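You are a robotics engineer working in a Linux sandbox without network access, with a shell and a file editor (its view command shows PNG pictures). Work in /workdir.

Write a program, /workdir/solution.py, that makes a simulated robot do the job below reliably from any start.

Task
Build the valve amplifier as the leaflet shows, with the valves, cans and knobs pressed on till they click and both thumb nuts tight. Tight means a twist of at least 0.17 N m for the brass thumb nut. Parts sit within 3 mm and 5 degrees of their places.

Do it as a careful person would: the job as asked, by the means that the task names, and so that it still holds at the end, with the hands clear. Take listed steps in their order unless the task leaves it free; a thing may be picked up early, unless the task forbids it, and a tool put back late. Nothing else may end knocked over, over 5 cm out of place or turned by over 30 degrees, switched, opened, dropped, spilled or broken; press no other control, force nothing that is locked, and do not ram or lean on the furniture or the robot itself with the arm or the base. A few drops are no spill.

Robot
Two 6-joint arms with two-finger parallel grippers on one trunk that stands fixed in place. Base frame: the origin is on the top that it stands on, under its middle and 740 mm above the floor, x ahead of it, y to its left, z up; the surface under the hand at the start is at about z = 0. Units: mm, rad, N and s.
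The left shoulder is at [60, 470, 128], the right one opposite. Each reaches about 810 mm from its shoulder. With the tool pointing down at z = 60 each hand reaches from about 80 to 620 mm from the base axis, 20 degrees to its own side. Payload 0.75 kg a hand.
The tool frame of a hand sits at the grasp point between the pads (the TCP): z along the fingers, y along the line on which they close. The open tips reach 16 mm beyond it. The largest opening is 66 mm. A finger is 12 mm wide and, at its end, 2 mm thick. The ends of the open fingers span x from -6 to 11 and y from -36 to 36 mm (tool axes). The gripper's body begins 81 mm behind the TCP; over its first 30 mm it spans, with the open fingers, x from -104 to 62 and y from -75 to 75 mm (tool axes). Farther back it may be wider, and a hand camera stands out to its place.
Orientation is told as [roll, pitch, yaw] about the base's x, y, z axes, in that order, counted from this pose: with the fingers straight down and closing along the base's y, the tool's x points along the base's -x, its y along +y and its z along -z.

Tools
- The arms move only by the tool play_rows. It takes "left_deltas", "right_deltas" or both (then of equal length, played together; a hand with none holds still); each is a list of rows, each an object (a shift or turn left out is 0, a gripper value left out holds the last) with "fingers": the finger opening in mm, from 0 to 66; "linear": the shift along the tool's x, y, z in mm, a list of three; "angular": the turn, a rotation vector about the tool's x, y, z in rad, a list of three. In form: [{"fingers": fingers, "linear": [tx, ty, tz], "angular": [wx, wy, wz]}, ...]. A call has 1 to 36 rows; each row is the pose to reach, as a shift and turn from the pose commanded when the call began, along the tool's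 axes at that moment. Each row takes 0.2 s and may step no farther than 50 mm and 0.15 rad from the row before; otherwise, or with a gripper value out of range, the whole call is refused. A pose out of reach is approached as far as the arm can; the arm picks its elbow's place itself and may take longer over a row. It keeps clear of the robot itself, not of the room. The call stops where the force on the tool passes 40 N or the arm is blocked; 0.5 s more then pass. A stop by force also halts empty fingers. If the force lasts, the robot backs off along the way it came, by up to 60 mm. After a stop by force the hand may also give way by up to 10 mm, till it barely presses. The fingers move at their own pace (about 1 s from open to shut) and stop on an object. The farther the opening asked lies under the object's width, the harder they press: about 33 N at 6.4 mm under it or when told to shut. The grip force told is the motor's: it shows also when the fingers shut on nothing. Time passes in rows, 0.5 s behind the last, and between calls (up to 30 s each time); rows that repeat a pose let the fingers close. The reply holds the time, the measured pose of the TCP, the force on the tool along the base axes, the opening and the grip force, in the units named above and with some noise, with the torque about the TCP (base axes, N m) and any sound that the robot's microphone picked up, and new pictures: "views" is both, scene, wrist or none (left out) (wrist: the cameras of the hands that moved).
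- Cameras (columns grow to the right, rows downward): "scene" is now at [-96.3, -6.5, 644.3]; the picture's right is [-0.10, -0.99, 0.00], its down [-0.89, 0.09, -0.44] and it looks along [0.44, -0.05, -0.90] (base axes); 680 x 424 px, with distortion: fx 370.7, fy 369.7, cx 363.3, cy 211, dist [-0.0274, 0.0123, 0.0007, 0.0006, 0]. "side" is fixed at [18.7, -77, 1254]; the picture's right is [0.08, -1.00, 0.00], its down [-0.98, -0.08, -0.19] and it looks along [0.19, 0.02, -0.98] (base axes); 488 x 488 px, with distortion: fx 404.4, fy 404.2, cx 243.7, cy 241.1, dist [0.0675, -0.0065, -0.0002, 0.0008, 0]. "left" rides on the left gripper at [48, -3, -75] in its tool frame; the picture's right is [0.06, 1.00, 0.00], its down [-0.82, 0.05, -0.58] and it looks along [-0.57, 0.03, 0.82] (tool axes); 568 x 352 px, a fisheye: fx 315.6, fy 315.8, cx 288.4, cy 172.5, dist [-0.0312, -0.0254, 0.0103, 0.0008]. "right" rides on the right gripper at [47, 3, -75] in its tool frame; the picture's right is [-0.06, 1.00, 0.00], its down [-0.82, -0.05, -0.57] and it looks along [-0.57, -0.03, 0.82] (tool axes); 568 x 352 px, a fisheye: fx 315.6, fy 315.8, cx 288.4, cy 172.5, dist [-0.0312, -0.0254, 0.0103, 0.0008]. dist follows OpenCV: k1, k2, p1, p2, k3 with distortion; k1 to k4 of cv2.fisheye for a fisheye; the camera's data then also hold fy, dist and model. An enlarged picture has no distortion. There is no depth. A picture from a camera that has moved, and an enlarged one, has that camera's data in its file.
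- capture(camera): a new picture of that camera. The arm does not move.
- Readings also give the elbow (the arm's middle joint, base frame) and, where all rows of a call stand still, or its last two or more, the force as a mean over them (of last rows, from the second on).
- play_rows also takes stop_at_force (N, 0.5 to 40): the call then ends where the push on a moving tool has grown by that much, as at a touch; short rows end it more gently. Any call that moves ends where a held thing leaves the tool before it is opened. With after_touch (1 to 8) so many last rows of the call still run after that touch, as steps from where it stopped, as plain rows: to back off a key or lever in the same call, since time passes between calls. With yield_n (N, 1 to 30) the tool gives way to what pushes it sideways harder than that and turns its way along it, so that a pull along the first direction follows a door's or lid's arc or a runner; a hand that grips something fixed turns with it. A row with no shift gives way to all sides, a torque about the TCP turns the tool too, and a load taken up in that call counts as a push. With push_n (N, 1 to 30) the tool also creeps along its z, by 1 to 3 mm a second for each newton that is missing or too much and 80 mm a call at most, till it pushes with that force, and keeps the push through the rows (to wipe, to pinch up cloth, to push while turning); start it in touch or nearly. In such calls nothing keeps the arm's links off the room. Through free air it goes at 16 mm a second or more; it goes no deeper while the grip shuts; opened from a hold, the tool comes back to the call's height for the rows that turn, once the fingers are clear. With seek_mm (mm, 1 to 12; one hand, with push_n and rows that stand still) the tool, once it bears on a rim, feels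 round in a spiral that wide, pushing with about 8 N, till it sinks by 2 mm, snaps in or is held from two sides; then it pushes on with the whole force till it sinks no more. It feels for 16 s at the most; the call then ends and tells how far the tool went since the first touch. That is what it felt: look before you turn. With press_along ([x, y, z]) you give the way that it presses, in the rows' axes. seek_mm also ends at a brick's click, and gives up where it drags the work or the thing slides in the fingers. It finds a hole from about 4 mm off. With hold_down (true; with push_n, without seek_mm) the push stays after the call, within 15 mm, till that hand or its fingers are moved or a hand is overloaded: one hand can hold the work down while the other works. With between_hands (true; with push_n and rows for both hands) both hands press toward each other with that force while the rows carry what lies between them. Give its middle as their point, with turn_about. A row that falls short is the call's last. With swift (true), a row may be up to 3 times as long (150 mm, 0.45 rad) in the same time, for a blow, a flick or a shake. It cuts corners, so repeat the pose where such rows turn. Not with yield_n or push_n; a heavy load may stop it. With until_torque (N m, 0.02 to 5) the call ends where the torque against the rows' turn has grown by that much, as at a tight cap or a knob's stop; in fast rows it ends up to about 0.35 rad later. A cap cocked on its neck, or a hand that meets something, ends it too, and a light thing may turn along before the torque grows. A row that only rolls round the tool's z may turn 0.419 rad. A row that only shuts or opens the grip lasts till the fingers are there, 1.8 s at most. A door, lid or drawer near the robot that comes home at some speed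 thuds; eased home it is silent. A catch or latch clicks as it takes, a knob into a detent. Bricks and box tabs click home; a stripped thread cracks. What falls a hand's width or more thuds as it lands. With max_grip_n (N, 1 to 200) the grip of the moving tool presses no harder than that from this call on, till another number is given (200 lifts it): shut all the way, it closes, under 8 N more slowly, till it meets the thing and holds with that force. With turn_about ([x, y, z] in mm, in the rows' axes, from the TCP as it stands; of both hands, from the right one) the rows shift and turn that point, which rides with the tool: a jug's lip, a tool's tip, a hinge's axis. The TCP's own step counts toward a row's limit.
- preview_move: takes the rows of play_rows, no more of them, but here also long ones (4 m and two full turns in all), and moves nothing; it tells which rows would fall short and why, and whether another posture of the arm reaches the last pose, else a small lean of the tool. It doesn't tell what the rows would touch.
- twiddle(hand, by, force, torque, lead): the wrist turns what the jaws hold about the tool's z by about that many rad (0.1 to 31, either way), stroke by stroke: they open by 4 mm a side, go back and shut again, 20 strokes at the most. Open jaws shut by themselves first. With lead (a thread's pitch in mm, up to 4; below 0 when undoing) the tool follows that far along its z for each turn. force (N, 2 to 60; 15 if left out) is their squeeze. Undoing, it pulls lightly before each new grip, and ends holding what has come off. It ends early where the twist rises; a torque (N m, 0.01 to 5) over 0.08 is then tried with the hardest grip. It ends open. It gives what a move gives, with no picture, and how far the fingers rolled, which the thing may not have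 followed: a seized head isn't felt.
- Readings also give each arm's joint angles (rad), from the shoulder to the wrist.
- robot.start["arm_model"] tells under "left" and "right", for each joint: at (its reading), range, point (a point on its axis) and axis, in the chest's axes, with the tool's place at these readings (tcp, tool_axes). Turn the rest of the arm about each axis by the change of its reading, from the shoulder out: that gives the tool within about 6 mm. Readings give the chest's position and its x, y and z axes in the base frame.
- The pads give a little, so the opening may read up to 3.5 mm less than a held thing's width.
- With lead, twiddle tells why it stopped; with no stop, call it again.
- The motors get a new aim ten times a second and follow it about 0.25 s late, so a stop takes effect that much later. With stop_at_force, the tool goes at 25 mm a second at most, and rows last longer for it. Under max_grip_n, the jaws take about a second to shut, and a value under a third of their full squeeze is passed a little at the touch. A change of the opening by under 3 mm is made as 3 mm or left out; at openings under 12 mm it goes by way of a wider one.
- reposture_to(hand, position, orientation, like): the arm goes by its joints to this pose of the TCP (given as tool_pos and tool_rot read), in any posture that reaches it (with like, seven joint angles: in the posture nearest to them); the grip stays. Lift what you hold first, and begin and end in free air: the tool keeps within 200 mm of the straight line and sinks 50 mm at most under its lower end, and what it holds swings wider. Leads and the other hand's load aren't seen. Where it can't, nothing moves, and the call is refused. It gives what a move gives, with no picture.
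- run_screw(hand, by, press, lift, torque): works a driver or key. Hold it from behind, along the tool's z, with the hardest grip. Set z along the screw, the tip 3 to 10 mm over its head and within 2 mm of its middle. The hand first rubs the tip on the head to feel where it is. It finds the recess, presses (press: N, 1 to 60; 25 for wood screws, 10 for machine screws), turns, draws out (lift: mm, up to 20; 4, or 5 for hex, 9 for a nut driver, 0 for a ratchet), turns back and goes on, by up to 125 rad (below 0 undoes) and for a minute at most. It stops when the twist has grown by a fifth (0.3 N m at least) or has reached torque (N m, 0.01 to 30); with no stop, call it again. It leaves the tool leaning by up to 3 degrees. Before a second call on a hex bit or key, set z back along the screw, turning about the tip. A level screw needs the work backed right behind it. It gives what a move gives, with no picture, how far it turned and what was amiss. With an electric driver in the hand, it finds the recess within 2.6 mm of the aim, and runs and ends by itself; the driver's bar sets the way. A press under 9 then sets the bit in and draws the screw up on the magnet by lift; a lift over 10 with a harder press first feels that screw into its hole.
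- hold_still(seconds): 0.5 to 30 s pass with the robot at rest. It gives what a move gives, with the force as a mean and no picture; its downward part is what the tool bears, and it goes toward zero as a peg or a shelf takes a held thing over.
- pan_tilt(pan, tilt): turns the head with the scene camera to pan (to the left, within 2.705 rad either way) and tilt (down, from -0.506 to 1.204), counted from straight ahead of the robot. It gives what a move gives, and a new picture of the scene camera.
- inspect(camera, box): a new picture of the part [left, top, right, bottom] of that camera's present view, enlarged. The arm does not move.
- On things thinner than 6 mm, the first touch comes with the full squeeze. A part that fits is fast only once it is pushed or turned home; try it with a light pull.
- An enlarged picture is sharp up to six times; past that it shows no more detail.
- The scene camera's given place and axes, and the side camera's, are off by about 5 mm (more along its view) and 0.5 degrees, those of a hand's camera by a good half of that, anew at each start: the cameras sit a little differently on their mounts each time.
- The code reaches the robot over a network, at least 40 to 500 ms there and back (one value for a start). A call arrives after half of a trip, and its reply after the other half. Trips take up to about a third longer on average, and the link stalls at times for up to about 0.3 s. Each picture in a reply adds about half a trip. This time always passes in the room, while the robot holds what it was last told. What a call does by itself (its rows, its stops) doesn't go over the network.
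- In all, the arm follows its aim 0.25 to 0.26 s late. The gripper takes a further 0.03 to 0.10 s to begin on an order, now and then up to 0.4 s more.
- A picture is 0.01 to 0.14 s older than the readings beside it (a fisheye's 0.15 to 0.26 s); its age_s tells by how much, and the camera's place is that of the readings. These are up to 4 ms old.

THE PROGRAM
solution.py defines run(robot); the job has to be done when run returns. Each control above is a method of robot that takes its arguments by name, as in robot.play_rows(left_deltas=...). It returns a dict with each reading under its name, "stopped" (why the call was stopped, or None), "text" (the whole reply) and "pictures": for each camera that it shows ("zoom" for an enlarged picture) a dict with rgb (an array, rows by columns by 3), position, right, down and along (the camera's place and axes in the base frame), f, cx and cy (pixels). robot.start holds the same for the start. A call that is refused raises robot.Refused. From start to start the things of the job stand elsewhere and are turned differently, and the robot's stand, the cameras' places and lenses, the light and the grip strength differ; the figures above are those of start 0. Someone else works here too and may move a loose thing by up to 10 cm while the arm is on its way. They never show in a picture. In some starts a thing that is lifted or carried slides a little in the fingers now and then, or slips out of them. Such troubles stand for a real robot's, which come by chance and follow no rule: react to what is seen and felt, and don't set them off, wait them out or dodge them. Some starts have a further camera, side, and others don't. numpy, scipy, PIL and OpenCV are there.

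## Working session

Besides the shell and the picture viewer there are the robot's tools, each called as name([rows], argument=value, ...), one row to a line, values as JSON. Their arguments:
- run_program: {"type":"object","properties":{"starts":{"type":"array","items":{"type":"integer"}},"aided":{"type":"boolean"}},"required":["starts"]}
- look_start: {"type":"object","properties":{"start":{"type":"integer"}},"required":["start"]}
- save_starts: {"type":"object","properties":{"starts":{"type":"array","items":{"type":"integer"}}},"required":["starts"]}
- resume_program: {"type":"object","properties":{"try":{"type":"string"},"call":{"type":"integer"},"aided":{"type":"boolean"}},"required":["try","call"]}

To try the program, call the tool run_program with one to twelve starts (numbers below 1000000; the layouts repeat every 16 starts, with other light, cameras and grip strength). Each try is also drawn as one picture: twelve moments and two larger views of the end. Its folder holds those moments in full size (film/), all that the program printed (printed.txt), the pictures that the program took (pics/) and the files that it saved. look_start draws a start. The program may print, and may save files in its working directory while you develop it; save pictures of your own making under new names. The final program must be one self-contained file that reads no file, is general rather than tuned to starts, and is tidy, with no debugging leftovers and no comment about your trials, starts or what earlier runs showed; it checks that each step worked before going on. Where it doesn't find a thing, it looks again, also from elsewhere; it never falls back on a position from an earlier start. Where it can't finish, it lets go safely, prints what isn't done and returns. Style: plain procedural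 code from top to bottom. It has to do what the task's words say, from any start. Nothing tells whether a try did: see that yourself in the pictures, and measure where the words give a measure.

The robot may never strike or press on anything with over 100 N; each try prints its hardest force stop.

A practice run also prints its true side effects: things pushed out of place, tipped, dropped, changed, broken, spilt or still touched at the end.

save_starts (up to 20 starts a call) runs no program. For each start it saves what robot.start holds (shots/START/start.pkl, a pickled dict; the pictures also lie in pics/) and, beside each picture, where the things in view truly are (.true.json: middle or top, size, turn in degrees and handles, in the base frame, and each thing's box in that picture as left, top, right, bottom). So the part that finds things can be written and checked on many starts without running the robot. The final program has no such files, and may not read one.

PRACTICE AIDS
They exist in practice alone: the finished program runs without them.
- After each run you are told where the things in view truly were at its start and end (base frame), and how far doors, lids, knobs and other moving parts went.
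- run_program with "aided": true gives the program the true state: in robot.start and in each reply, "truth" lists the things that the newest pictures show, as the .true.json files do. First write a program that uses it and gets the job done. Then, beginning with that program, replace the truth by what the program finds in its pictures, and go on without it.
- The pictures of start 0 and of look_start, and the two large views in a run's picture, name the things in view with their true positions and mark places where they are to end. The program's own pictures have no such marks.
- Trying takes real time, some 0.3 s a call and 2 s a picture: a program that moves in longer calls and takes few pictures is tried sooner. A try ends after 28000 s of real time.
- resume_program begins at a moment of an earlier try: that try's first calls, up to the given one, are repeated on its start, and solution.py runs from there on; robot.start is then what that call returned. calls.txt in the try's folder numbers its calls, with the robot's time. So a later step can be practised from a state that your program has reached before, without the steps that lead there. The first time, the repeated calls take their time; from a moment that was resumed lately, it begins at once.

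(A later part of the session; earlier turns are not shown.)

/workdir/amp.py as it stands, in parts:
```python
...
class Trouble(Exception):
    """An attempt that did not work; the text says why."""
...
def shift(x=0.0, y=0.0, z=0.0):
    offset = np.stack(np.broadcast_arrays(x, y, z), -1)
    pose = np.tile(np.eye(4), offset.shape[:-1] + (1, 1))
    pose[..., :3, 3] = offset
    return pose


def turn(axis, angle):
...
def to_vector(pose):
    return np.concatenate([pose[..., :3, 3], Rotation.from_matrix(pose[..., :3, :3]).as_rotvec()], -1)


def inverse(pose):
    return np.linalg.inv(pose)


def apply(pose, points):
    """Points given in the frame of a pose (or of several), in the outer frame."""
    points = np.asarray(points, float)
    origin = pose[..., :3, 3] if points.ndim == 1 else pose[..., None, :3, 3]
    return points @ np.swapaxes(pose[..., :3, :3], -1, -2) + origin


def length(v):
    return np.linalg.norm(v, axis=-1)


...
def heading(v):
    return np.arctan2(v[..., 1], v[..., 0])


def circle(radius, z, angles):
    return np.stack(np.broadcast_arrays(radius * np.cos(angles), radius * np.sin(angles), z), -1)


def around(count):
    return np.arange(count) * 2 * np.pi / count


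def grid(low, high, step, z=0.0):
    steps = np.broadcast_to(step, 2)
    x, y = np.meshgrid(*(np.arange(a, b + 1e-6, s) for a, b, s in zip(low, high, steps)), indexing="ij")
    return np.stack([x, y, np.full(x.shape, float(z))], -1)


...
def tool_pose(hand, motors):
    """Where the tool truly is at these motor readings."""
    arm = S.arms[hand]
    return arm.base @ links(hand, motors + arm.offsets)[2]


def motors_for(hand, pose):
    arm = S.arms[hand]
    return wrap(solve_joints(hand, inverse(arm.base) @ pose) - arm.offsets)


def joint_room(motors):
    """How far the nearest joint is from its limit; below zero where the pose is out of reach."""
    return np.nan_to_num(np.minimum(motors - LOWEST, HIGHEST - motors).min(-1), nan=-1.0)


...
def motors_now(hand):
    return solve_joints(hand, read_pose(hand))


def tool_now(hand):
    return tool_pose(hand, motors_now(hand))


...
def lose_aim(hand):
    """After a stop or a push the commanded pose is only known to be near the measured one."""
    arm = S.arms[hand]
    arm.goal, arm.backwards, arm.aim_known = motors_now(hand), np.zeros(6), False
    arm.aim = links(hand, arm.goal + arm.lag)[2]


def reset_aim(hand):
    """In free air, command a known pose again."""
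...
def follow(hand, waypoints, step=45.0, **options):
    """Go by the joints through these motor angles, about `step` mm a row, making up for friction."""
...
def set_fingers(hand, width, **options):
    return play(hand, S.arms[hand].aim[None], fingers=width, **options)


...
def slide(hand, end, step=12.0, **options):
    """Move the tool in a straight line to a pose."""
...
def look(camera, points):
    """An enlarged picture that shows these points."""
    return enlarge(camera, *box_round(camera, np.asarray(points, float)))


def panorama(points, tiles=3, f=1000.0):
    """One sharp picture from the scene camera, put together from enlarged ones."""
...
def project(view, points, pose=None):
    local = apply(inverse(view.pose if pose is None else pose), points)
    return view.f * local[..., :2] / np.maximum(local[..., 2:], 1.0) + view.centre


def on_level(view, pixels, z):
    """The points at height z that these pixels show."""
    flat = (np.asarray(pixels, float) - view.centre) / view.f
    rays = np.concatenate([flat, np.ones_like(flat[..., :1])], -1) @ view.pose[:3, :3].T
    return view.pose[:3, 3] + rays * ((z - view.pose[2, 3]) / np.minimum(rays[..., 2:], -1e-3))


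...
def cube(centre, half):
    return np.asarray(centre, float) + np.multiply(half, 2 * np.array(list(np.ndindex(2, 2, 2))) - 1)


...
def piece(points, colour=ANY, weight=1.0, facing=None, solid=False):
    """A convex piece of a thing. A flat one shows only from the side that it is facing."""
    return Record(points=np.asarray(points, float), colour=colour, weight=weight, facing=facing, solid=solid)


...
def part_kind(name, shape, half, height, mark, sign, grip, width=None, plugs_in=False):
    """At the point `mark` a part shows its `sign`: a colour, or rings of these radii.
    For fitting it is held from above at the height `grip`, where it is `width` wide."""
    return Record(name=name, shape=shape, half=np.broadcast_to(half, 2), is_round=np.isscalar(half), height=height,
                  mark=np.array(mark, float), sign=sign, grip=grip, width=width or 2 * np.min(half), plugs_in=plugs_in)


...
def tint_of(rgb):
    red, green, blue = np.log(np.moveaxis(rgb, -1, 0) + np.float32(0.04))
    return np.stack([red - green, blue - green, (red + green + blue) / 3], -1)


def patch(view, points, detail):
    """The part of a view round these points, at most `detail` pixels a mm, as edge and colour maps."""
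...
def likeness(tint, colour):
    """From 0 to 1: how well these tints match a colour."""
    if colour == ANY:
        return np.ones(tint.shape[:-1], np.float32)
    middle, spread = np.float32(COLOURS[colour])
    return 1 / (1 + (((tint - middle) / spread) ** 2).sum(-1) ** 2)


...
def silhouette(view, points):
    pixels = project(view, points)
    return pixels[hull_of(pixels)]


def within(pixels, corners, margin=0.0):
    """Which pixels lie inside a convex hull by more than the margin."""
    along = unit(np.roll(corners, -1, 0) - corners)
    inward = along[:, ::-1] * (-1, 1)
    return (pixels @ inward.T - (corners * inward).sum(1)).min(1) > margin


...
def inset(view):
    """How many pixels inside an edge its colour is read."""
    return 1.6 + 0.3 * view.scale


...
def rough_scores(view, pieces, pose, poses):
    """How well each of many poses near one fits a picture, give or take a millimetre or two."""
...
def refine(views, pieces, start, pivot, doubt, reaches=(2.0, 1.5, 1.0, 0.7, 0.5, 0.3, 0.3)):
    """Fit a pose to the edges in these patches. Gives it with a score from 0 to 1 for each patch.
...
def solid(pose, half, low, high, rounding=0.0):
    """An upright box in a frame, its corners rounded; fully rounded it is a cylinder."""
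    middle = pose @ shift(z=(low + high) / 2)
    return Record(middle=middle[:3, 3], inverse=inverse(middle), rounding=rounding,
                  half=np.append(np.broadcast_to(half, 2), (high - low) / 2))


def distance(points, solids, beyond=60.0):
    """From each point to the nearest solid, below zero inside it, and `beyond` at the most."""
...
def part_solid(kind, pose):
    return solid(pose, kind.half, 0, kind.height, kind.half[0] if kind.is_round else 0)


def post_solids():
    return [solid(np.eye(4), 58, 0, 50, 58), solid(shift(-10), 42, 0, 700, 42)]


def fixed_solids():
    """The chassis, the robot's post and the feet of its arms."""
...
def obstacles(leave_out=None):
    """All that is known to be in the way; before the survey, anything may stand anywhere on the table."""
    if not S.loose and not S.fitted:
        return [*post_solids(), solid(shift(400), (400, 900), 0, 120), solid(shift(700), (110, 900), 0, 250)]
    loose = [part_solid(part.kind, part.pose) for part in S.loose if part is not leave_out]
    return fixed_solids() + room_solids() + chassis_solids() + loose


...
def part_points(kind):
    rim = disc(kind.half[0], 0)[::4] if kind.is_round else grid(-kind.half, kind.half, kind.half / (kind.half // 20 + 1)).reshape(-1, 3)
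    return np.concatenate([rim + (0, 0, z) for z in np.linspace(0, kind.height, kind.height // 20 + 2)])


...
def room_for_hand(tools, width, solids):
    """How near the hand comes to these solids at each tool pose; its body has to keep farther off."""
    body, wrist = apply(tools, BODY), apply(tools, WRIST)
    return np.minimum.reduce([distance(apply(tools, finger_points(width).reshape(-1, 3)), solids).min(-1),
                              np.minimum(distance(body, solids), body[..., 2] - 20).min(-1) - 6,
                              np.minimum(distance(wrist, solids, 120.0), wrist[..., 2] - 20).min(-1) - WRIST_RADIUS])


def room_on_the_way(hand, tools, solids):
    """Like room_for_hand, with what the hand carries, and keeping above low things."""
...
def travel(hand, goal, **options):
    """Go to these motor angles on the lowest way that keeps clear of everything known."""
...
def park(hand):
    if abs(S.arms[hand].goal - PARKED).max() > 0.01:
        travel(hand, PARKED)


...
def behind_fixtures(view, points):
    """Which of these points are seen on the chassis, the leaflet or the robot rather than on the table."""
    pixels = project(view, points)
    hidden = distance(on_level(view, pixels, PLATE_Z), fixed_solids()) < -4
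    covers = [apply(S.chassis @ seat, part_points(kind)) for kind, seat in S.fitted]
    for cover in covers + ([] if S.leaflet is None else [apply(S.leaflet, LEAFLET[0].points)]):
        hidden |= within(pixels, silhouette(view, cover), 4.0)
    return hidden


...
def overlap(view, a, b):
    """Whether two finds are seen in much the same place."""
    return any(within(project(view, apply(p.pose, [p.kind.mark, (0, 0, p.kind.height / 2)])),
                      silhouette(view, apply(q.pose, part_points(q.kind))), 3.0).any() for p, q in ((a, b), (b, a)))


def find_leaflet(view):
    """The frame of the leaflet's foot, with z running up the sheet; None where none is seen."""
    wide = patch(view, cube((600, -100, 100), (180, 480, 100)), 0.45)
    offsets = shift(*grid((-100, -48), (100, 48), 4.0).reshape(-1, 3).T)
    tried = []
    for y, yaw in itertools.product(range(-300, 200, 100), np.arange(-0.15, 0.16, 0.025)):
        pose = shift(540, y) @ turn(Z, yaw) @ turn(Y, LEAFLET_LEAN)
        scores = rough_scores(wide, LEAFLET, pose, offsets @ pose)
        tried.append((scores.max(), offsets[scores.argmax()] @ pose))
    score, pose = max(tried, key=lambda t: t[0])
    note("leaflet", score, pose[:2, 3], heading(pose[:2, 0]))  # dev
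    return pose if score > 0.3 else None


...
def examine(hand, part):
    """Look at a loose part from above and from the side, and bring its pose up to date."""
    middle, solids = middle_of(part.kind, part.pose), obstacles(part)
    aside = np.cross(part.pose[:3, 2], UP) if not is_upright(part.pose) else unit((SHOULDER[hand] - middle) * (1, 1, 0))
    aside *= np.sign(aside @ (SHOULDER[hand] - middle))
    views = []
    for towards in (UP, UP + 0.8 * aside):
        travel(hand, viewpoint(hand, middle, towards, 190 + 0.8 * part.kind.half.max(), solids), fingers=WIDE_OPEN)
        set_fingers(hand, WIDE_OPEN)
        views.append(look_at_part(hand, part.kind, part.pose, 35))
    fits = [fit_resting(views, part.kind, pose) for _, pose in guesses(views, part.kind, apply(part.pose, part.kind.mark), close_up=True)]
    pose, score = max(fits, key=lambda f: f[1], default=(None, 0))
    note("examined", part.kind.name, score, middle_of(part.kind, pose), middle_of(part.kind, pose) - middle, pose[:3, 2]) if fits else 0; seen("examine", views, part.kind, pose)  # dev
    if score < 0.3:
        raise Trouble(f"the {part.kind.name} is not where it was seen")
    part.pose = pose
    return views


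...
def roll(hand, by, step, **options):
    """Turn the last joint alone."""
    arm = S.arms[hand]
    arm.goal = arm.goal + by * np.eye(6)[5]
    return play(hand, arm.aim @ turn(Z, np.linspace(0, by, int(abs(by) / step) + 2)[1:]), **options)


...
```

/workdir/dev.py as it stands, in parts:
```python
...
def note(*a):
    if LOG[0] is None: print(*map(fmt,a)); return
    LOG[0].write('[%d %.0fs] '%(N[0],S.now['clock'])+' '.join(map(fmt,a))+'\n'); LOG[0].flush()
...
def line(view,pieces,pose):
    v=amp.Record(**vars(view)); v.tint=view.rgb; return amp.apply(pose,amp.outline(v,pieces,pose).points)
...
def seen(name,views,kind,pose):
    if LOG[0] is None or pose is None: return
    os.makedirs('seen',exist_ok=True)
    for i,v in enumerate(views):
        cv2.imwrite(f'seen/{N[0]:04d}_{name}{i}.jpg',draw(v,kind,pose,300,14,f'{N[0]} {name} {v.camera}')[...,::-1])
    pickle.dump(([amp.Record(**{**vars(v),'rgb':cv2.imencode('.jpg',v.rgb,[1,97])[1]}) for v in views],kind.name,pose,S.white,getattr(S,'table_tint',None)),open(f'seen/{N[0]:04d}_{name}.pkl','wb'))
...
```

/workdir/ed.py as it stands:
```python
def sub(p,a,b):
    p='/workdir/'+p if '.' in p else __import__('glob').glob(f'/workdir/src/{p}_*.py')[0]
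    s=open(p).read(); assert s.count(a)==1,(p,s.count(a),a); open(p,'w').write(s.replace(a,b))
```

View /workdir/v/a.png

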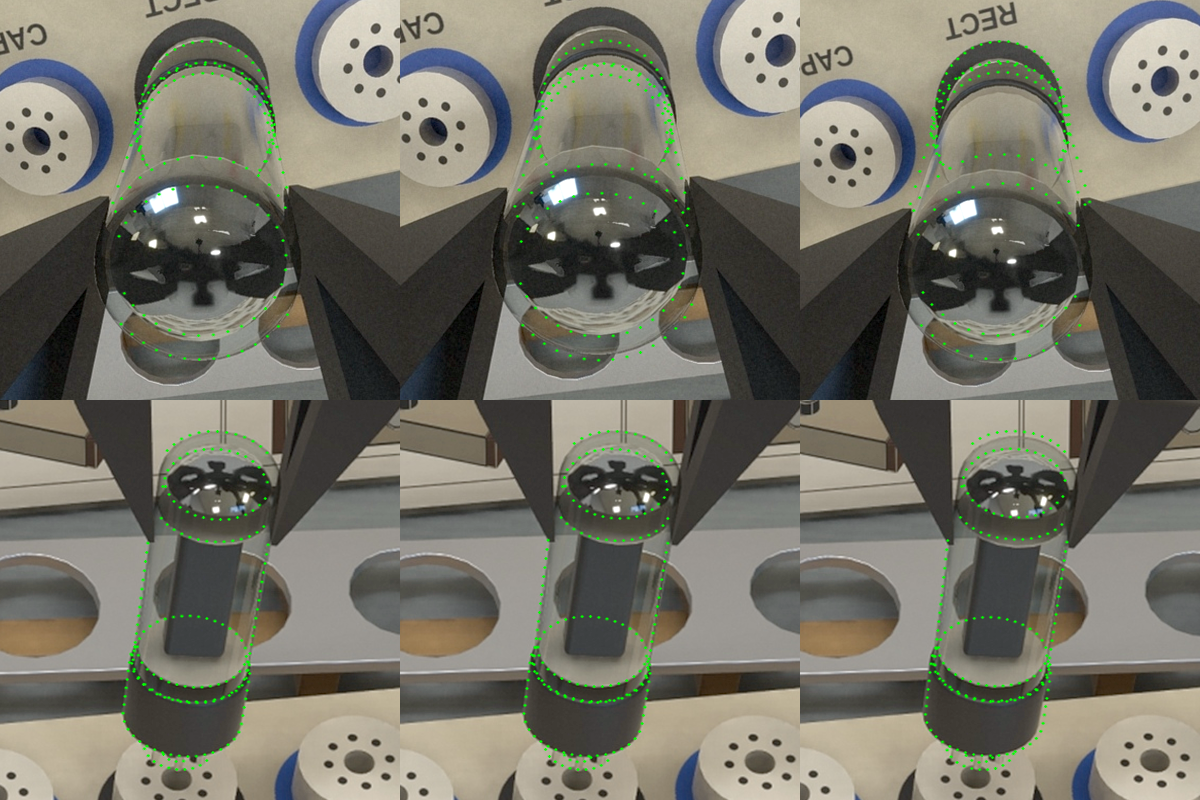

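```bash
cd /workdir && cp -r src src_v4 && python3 - <<'E'
from ed import sub
sub('10','''class Trouble(Exception):
    """An attempt that did not work; the text says why."""
''','''class Trouble(Exception):
    """An attempt that did not work; the text says why."""


class Hopeless(Trouble):
    """A trouble that trying again will not mend."""
''')
sub('30','''RUN_UP = np.array([0.008, 0.022, 0.012, 0.01, -0.01, 0.008])
''','''RUN_UP = np.array([0.008, 0.022, 0.012, 0.01, -0.01, 0.008])
STIFFNESS = np.array([135, 280, 390, 65, 105, 5]) * 1000.0  # N mm for each rad of lag
''')
sub('30','''def read_pose(hand):''','''def other_than(hand):
    return RIGHT if hand == LEFT else LEFT


def read_pose(hand):''')
sub('30','''        lose_aim(hand)
    return played
''','''        lose_aim(hand)
    if arm.held and "left the tool" in str(reply["stopped"]):
        lose_hold(hand)
    return played


def lose_hold(hand):
    held, S.arms[hand].held = S.arms[hand].held, None
    S.lost_at = (tool_now(hand) @ held.pose)[:3, 3]
    raise Trouble(f"the {held.kind.name} slipped out of the {hand} hand")
''')
sub('30','''def settle(hand, pose, within=0.6):
    """Bring the tool exactly to a pose in free air, learning how far each joint lags."""
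    arm, goal = S.arms[hand], motors_for(hand, pose)
''','''def learn_lag(hand):
    arm = S.arms[hand]
    arm.lag = np.clip(arm.lag + 0.8 * (arm.goal - motors_now(hand)), USUAL_LAG - 0.02, USUAL_LAG + 0.02)


def settle(hand, pose, within=0.6):
    """Bring the tool exactly to a pose in free air, learning how far each joint lags."""
    goal = motors_for(hand, pose)
''')
sub('30','''        arm.lag = np.clip(arm.lag + 0.8 * (goal - motors_now(hand)), USUAL_LAG - 0.02, USUAL_LAG + 0.02)
        if length(tool_now(hand)[:3, 3] - pose[:3, 3]) < within:
            break
''','''        learn_lag(hand)
        if length(tool_now(hand)[:3, 3] - pose[:3, 3]) < within:
            break


def reach_in(hand, pose):
    """Slide the open fingers on to a pose, stopping at a touch. Tells whether they got there."""
    for _ in range(3):
        free = slide(hand, pose, stop_at_force=12)
        miss = to_vector(inverse(pose) @ tool_now(hand))[:3]
        note("reached", miss, free)  # dev
        if not free or length(miss) < 3:
            break
        learn_lag(hand)
    return miss[2] > -4.5
''')
sub('44','''def part_kind(name, shape, half, height, mark, sign, grip, width=None, plugs_in=False):
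    """At the point `mark` a part shows its `sign`: a colour, or rings of these radii.
    For fitting it is held from above at the height `grip`, where it is `width` wide."""
    return Record(name=name, shape=shape, half=np.broadcast_to(half, 2), is_round=np.isscalar(half), height=height,
                  mark=np.array(mark, float), sign=sign, grip=grip, width=width or 2 * np.min(half), plugs_in=plugs_in)
''','''def part_kind(name, shape, half, height, mark, sign, grip, width=None, plugs_in=False, most_tilt=np.pi):
    """At the point `mark` a part shows its `sign`: a colour, or rings of these radii.
    For fitting it is held from above at the height `grip`, where it is `width` wide."""
    return Record(name=name, shape=shape, half=np.broadcast_to(half, 2), is_round=np.isscalar(half), height=height,
                  mark=np.array(mark, float), sign=sign, grip=grip, width=width or 2 * np.min(half), plugs_in=plugs_in,
                  most_tilt=most_tilt, corners=np.concatenate([part.points for part in shape]))
''')
sub('44',"COPPER, 60)","COPPER, 60, most_tilt=np.pi / 2)")
sub('44',"(2.9, 10), 48)","(2.9, 10), 48, most_tilt=np.pi / 2)")
sub('44',"(21.4,), 10)","(21.4,), 10, most_tilt=0.3)")
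sub('44',"GUARD_REST_Z, RACK_LIFT = 16.0, 8.0","GUARD_REST_Z = 16.0")
sub('48','''def fixed_solids():
    """The chassis, the robot's post and the feet of its arms."""
    solids = [solid(S.chassis, (172, 100), 0, PLATE_Z + 2), *post_solids()]
''','''def fixed_solids():
    """The chassis, the robot's post and the feet of its arms."""
    solids = [solid(S.chassis, CHASSIS_HALF, 0, PLATE_Z + 2), *post_solids()]
''')
sub('44',"PLATE_Z, SOCKET_Z,","CHASSIS_HALF = (172, 100)\nPLATE_Z, SOCKET_Z,")
sub('48','''    other = RIGHT if hand == LEFT else LEFT
''','''    other = other_than(hand)
''')
sub('48',"points[..., 2] - 25).min(-1))","points[..., 2] - 42).min(-1))")
sub('48','''    """Like room_for_hand, with what the hand carries, and keeping above low things."""''','''    """Like room_for_hand, with what the hand carries, and keeping above things that may have been moved."""''')
sub('48','''    reset_aim(hand)
    here, solids''','''    if joint_room(goal) < -0.15:
        raise Trouble("the place is out of reach")
    reset_aim(hand)
    here, solids''')
sub('48',"for level in (0, 100, 140, 180, 220, 260, 310, 360):","for level in (0, *range(90, 370, 25)):")
sub('48','''            ways.append((min((room_on_the_way(hand, tools, solids) - wanted).min(), 0), -len(ways), way[1:]))
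        if max(ways)[0] == 0:
            break
    lack, _, way = max(ways)
    note("  travel", hand, tool_pose(hand, goal)[:3, 3], "ways", len(ways), "lack", lack, ends)  # dev
    if lack < -20:
        raise Trouble("there is no clear way for the hand")
    if not follow(hand, [*way, goal], **options):
''','''            lack = max((wanted - room_on_the_way(hand, tools, solids)).max(), 0)
            ways.append(Record(lack=lack, cost=lack + 0.03 * level, waypoints=way[1:]))
        best = min(ways, key=lambda w: w.cost)
        if best.cost <= 0.03 * level:
            break
    note("  travel", hand, tool_pose(hand, goal)[:3, 3], "level", (best.cost - best.lack) / 0.03, "lack", best.lack, ends)  # dev
    if best.lack > 20:
        raise Trouble("there is no clear way for the hand")
    if not follow(hand, [*best.waypoints, goal], 30.0 if S.arms[hand].held else 45.0, **options):
''')
E
cat > src/55_find.py <<'E'
# ---------------------------------------------------------------- finding the parts

LEAFLET = [piece(cube((0, 0, LEAFLET_SLANT / 2), (0, LEAFLET_HALF, LEAFLET_SLANT / 2)), PAPER)]
TABLE_LOW, TABLE_HIGH = np.array([20, -620]), np.array([720, 440])
ANY_FACE, ANY_TILT = np.linspace(0, np.pi, 3), np.linspace(0, np.pi, 13)
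WIDE_OPEN = 66.0


def colours_at(view, points):
    pixels = np.float32(project(view, points))
    return np.float32(cv2.remap(view.rgb, pixels[..., 0], pixels[..., 1], cv2.INTER_LINEAR) / S.white[view.camera])


def lowest(kind, poses):
    return apply(poses, kind.corners)[..., 2].min(-1)


def middle_of(kind, pose):
    return apply(pose, (0, 0, kind.height / 2))


def attitudes(kind, tilts):
    """Poses of a part at these angles from upright, each with its mark over the origin and its lowest point level with it."""
    poses = []
    for tilt in tilts[tilts < kind.most_tilt + 0.01]:
        headings = max(round(36 * np.sin(tilt)), 1) if kind.is_round else 120 if kind is GUARD else 28
        for spin in (0, np.pi / 2) if kind is TRANSFORMER and np.sin(tilt) > 0.01 else (0,):
            poses += list(turn(Z, around(headings)) @ turn(Y, tilt) @ turn(Z, spin))
    poses = np.array(poses)
    return shift(*-apply(poses, kind.mark).T[:2], -lowest(kind, poses)) @ poses


def levels_near(point, step):
    """The heights at which a fallen part may have come to rest here."""
    outside = (abs(apply(inverse(S.chassis), point)[:2]) - CHASSIS_HALF).max()
    return np.arange(PLATE_Z if outside < -25 else 0, 135 if outside < 25 else 35, step)


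def patches(views, box, detail):
    return [p for p in (patch(view, box, detail) for view in views) if p]


def fit_resting(views, kind, pose):
    """Refine the pose of a part at rest; one view cannot tell its height or slope."""
    middle, free = middle_of(kind, pose), 0.1 if len(views) == 1 else 1.0
    slope = (0.01 if abs(pose[2, 2]) > 0.999 else 0.2) * free
    box = apply(pose, cube((0, 0, kind.height / 2), (*kind.half + 20, kind.height / 2 + 20)))
    pose, scores = refine(patches(views, box, 4.0), kind.shape, pose, shift(*middle), (10, 10, 5 * free ** 2, slope, slope, 0.3))
    return pose, scores.sum() / len(views)


def guesses(views, kind, mark_at, reach, tilts, levels):
    """Roughly fitting poses, with their scores, of a part whose mark the first view shows within reach of a point."""
    pixel, size = project(views[0], mark_at), length(kind.corners - kind.mark).max() + reach + 6
    ends = on_level(views[0], pixel, min(levels)), on_level(views[0], pixel, max(levels) + kind.height)
    wide = patches(views, np.concatenate([cube(end, (size, size, 0)) for end in ends]), 1.3)
    offsets = grid((-reach, -reach), (reach, reach), 2.0 if reach < 20 else 2.5).reshape(-1, 3)
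    tried = []
    for rest in attitudes(kind, tilts) if wide else ():
        height = apply(rest, kind.mark)[2]
        centres = np.array([on_level(views[0], pixel, level + height) for level in levels]) - (0, 0, height)
        shifts = (centres[:, None] + offsets).reshape(-1, 3)
        scores = sum(rough_scores(view, kind.shape, shift(*centres.mean(0)) @ rest, shifts - centres.mean(0)) for view in wide)
        tried.append((scores.max(), shift(*shifts[scores.argmax()]) @ rest))
    return sorted(tried, key=lambda t: -t[0])


def signs(view, sign, size, z):
    """The points at height z where a colour or a set of rings shows best."""
    points = grid(TABLE_LOW, TABLE_HIGH, 1.0, z)
    rgb = cv2.GaussianBlur(colours_at(view, points), (0, 0), 0.8)
    if isinstance(sign, tuple):
        along_x, along_y = np.gradient(rgb.mean(-1))
        votes = 0
        for c, s, _ in circle(1, 0, around(24)).astype(np.float32):
            edge = np.maximum(abs(along_x * c + along_y * s) - abs(along_y * c - along_x * s) - 0.002, 0)
            for radius in sign:
                votes = votes + np.roll(edge / (edge + 0.01), (-round(radius * c), -round(radius * s)), (0, 1))
        votes = votes / (24 * len(sign))
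    else:
        votes = cv2.GaussianBlur(likeness(tint_of(rgb), sign) * rgb.any(-1), (0, 0), 0.4 * size)
    peaks = (votes == ndimage.maximum_filter(votes, 19)) & (votes > 0.15)
    return points[peaks][np.argsort(-votes[peaks])]


def behind_fixtures(view, points):
    """Which of these points are seen on the chassis, the leaflet or the robot rather than on the table."""
    pixels = project(view, points)
    hidden = distance(on_level(view, pixels, PLATE_Z), fixed_solids()) < -4
    covers = [apply(S.chassis @ seat, part_points(kind)) for kind, seat in S.fitted]
    for cover in covers + ([] if S.leaflet is None else [apply(S.leaflet, LEAFLET[0].points)]):
        hidden |= within(pixels, silhouette(view, cover), 4.0)
    return hidden


def overlap(view, a, b):
    """Whether two finds are seen in much the same place."""
    return any(within(project(view, apply(p.pose, [p.kind.mark, (0, 0, p.kind.height / 2)])),
                      silhouette(view, apply(q.pose, part_points(q.kind))), 3.0).any() for p, q in ((a, b), (b, a)))


def distinct(view, parts):
    """These finds, the best first, without those that repeat a better one."""
    kept = []
    for part in sorted(parts, key=lambda p: -p.score):
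        if not any(overlap(view, part, other) for other in kept):
            kept.append(part)
    return kept


def is_free(kind, pose):
    """Whether a part could be here, going by what has been fitted."""
    fitted = [part_solid(other, S.chassis @ seat) for other, seat in S.fitted if not (other.plugs_in and kind in (SHIELD, GUARD))]
    return distance(middle_of(kind, pose)[None], fitted)[0] > 0


def finds(view, kind, rough):
    """The parts that these rough guesses turn out to be. Places where a closer look showed none count for less."""
    rough = [pose for _, pose in sorted(rough, key=lambda g: -g[0]) if is_free(kind, pose)]
    parts = []
    for pose, score in (fit_resting([view], kind, pose) for pose in rough[:20]):
        score -= 0.08 * sum(length((middle_of(kind, pose) - place)[:2]) < 25 for name, place in S.mistaken if name == kind.name)
        parts.append(Record(kind=kind, pose=pose, score=score))
    return distinct(view, [part for part in parts if part.score > 0.25])


def detect(view, kind):
    """The parts of a kind that stand or lie on the table in their usual way."""
    level = GUARD_REST_Z if kind is GUARD else 0.0
    tilts = ANY_FACE[:2 if kind.height > 3 * kind.half[0] else 1]
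    reach = 4 if isinstance(kind.sign, tuple) else 2 * round(0.35 * kind.half.max()) + 4
    marks = signs(view, kind.sign, kind.half.min(), level + kind.mark[2])
    marks = marks[~behind_fixtures(view, marks)][:18]
    return finds(view, kind, [guess for at in marks for guess in guesses([view], kind, at, reach, tilts, [level])[:3]])


def detect_fallen(view, kind, spot):
    """The parts of a kind round a spot, whichever way they lie and on whatever."""
    colour = kind.shape[0].colour
    marks = (grid(spot[:2] - 80, spot[:2] + 80, 40, spot[2] + 10).reshape(-1, 3) if colour == GREY
             else signs(view, colour, kind.half.min(), spot[2] + 15)[:10])
    return finds(view, kind, [guess for at in marks for guess in guesses([view], kind, at, 20, ANY_TILT, levels_near(at, 28))[:4]])


def find_leaflet(view):
    """The frame of the leaflet's foot, with z running up the sheet; None where none is seen."""
    wide = patch(view, cube((600, -100, 100), (180, 480, 100)), 0.45)
    offsets = grid((-100, -48), (100, 48), 4.0).reshape(-1, 3)
    tried = []
    for y, yaw in itertools.product(range(-300, 200, 100), np.arange(-0.15, 0.16, 0.025)):
        pose = shift(540, y) @ turn(Z, yaw) @ turn(Y, LEAFLET_LEAN)
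        scores = rough_scores(wide, LEAFLET, pose, offsets)
        tried.append((scores.max(), shift(*offsets[scores.argmax()]) @ pose))
    score, pose = max(tried, key=lambda t: t[0])
    note("leaflet", score, pose[:2, 3], heading(pose[:2, 0]))  # dev
    return pose if score > 0.3 else None


def known(kind):
    return [part for part in S.loose if part.kind is kind]


def still_to_fit(kind):
    return sum(other is kind for other, _ in STEPS[len(S.fitted):])


def forget(part):
    S.loose = [other for other in S.loose if other is not part]


def survey():
    """Look over the whole table for the loose parts; those that are hidden from the head are kept as they were."""
    for hand in (LEFT, RIGHT):
        park(hand)
    view = panorama(WORK_AREA)
    S.table_tint = np.median(tint_of(colours_at(view, grid((100, -500), (520, 330), 10))), (0, 1))
    if S.leaflet is None:
        S.leaflet = find_leaflet(view)
    hidden = [part for part in S.loose if behind_fixtures(view, apply(part.pose, part_points(part.kind))).any()]
    S.loose = [part for kind in KINDS if still_to_fit(kind) for part in
               distinct(view, detect(view, kind) + [old for old in hidden if old.kind is kind])[:still_to_fit(kind)]]
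    note("survey", [(p.kind.name[:9], middle_of(p.kind, p.pose).round().astype(int).tolist(), round(float(p.score), 2)) for p in S.loose])  # dev


def viewpoint(hand, point, slant, far, solids, across=(0, 0, 0)):
    """Motor angles from which the hand's camera sees a point at about this slant, if possible from across a direction."""
    random, tries = np.random.default_rng(S.attempts), 2500
    slants = abs(slant + random.normal(0, 0.25, tries))
    cameras = (shift(*point) @ turn(Z, random.uniform(-np.pi, np.pi, tries)) @ turn(Y, slants) @ shift(z=far) @ DOWN
               @ turn(Z, random.uniform(-np.pi, np.pi, tries)))
    tools = cameras @ turn(X, -0.17) @ inverse(S.arms[hand].mount)
    motors = motors_for(hand, tools)
    usable = joint_room(motors) > 0.03
    ways, tools, motors = -cameras[usable, :3, 2], tools[usable], motors[usable]
    sight = distance(point + ways[:, None] * np.arange(21, far, 12.0)[:, None], solids).min(-1)
    room = room_for_hand(tools, WIDE_OPEN, solids)
    cost = (1.5 * abs(slants[usable] - slant) + 0.5 * abs(ways @ across) + 0.05 * abs(motors - S.arms[hand].goal).sum(1)
            + 0.03 * np.maximum(18 - sight, 0))
    if not (room > 22).any():
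        raise Trouble(f"the {hand} hand has no room to look at the place")
    return motors[np.where(room > 22, cost, np.inf).argmin()]


def look_from(hand, motors):
    park(other_than(hand))
    travel(hand, motors, fingers=WIDE_OPEN)
    set_fingers(hand, WIDE_OPEN)


def look_at_part(camera, kind, pose, margin=22):
    points = apply(pose, part_points(kind))
    return look(camera, np.concatenate([points + step for step in cube((0, 0, 0), (margin, margin, 0))[::2]]))


def examine(hand, part):
    """Look at a loose part from above and from the side, and bring its pose up to date; where it is gone, forget it."""
    kind, middle, views = part.kind, middle_of(part.kind, part.pose), []
    for slant in (0, 0.7):
        look_from(hand, viewpoint(hand, middle, slant, 190 + 0.8 * kind.half.max(), obstacles(part), part.pose[:3, 2] * (1, 1, 0)))
        views.append(look_at_part(hand, kind, part.pose, 35))
    fits, mark = [fit_resting(views, kind, part.pose)], apply(part.pose, kind.mark)
    for reach, tilts, levels, count in ((14, ANY_FACE, [lowest(kind, part.pose)], 4), (20, ANY_TILT, levels_near(middle, 11), 12)):
        fits += [fit_resting(views, kind, pose) for _, pose in guesses(views, kind, mark, reach, tilts, levels)[:count]]
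        pose, score = max(fits, key=lambda f: f[1] * is_free(kind, f[0]))
        if score > 0.42:
            break
    note("examined", kind.name, score, len(fits), middle_of(kind, pose), middle_of(kind, pose) - middle, pose[:3, 2]); seen("examine", views, kind, pose)  # dev
    if score < 0.3 or not is_free(kind, pose):
        forget(part)
        S.mistaken.append((kind.name, middle))
        raise Trouble(f"the {kind.name} is not where it was thought to be")
    part.pose, part.score = pose, score
    return views


def nearer_hand(point):
    return LEFT if point[1] > -30 else RIGHT


def confirm(part):
    """Examine a part with the nearer hand, or else the other one. Tells whether it is there."""
    nearer = nearer_hand(part.pose[:3, 3])
    for hand in (nearer, other_than(nearer)):
        if any(other is part for other in S.loose):
            with contextlib.suppress(Trouble):
                return bool(examine(hand, part))
    return False


def search(kind):
    """Look for one more part with the hands' cameras: first round the place where it was lost, then all over the table."""
    spots = np.concatenate([S.lost_at[None] * (1, 1, 0), grid((100, -560), (660, 420), 140).reshape(-1, 3)])
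    away = length((spots - S.lost_at)[:, :2])
    for slant, index in sorted(itertools.product((0, 0.5), range(len(spots))), key=lambda v: away[v[1]] + 400 * v[0]):
        spot = spots[index] + (0, 0, levels_near(spots[index], 28)[0])
        hand = nearer_hand(spot)
        with contextlib.suppress(Trouble):
            look_from(hand, viewpoint(hand, spot, slant, 330, obstacles()))
            view = look(hand, cube(spot, (105, 105, 0)))
            parts = detect_fallen(view, kind, spot) if away[index] < 220 else detect(view, kind)
            note("search", spot, slant, [(middle_of(kind, p.pose).round().tolist(), round(float(p.score), 2)) for p in parts]); seen("search", [view], kind, parts[0].pose if parts else shift(*spot))  # dev
            for part in [part for part in parts if not any(overlap(view, part, other) for other in known(kind))][:2]:
                S.loose.append(part)
                if confirm(part):
                    return
                forget(part)
    raise Hopeless(f"the {kind.name} was not found anywhere")


def find_again(kind):
    """Make sure where all loose parts of a kind are."""
    survey()
    for part in known(kind):
        confirm(part)
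    while len(known(kind)) < still_to_fit(kind):
        search(kind)


E
python3 - <<'E'
from ed import sub
sub('10','import itertools\n','import contextlib\nimport itertools\n')
sub('44','KINDS = {kind.name: kind for kind in (TRANSFORMER, RECTIFIER, CAN, POWER_VALVE, INPUT_VALVE, SHIELD, SPACER, GUARD, NUT, KNOB)}','KINDS = (TRANSFORMER, RECTIFIER, CAN, POWER_VALVE, INPUT_VALVE, SHIELD, SPACER, GUARD, NUT, KNOB)')
sub('46','''def rough_scores(view, pieces, pose, poses):
    """How well each of many poses near one fits a picture, give or take a millimetre or two."""''','''def rough_scores(view, pieces, pose, shifts):
    """How well a pose fits a picture after each of many shifts, give or take a millimetre or two."""''')
sub('46','''    pixels = project(view, apply(poses, line.points))
''','''    back = inverse(view.pose)
    local = np.float32(apply(back @ pose, line.points)) + np.float32(shifts @ back[:3, :3].T)[:, None]
    pixels = local[..., :2] * (np.float32(view.f) / np.maximum(local[..., 2:], 1)) + np.float32(view.centre)
''')
sub('46',"pixels + (inset(view) + 1) * line.inward))]","pixels + np.float32((inset(view) + 1) * line.inward)))]")
E
```

```text
(no output)
```

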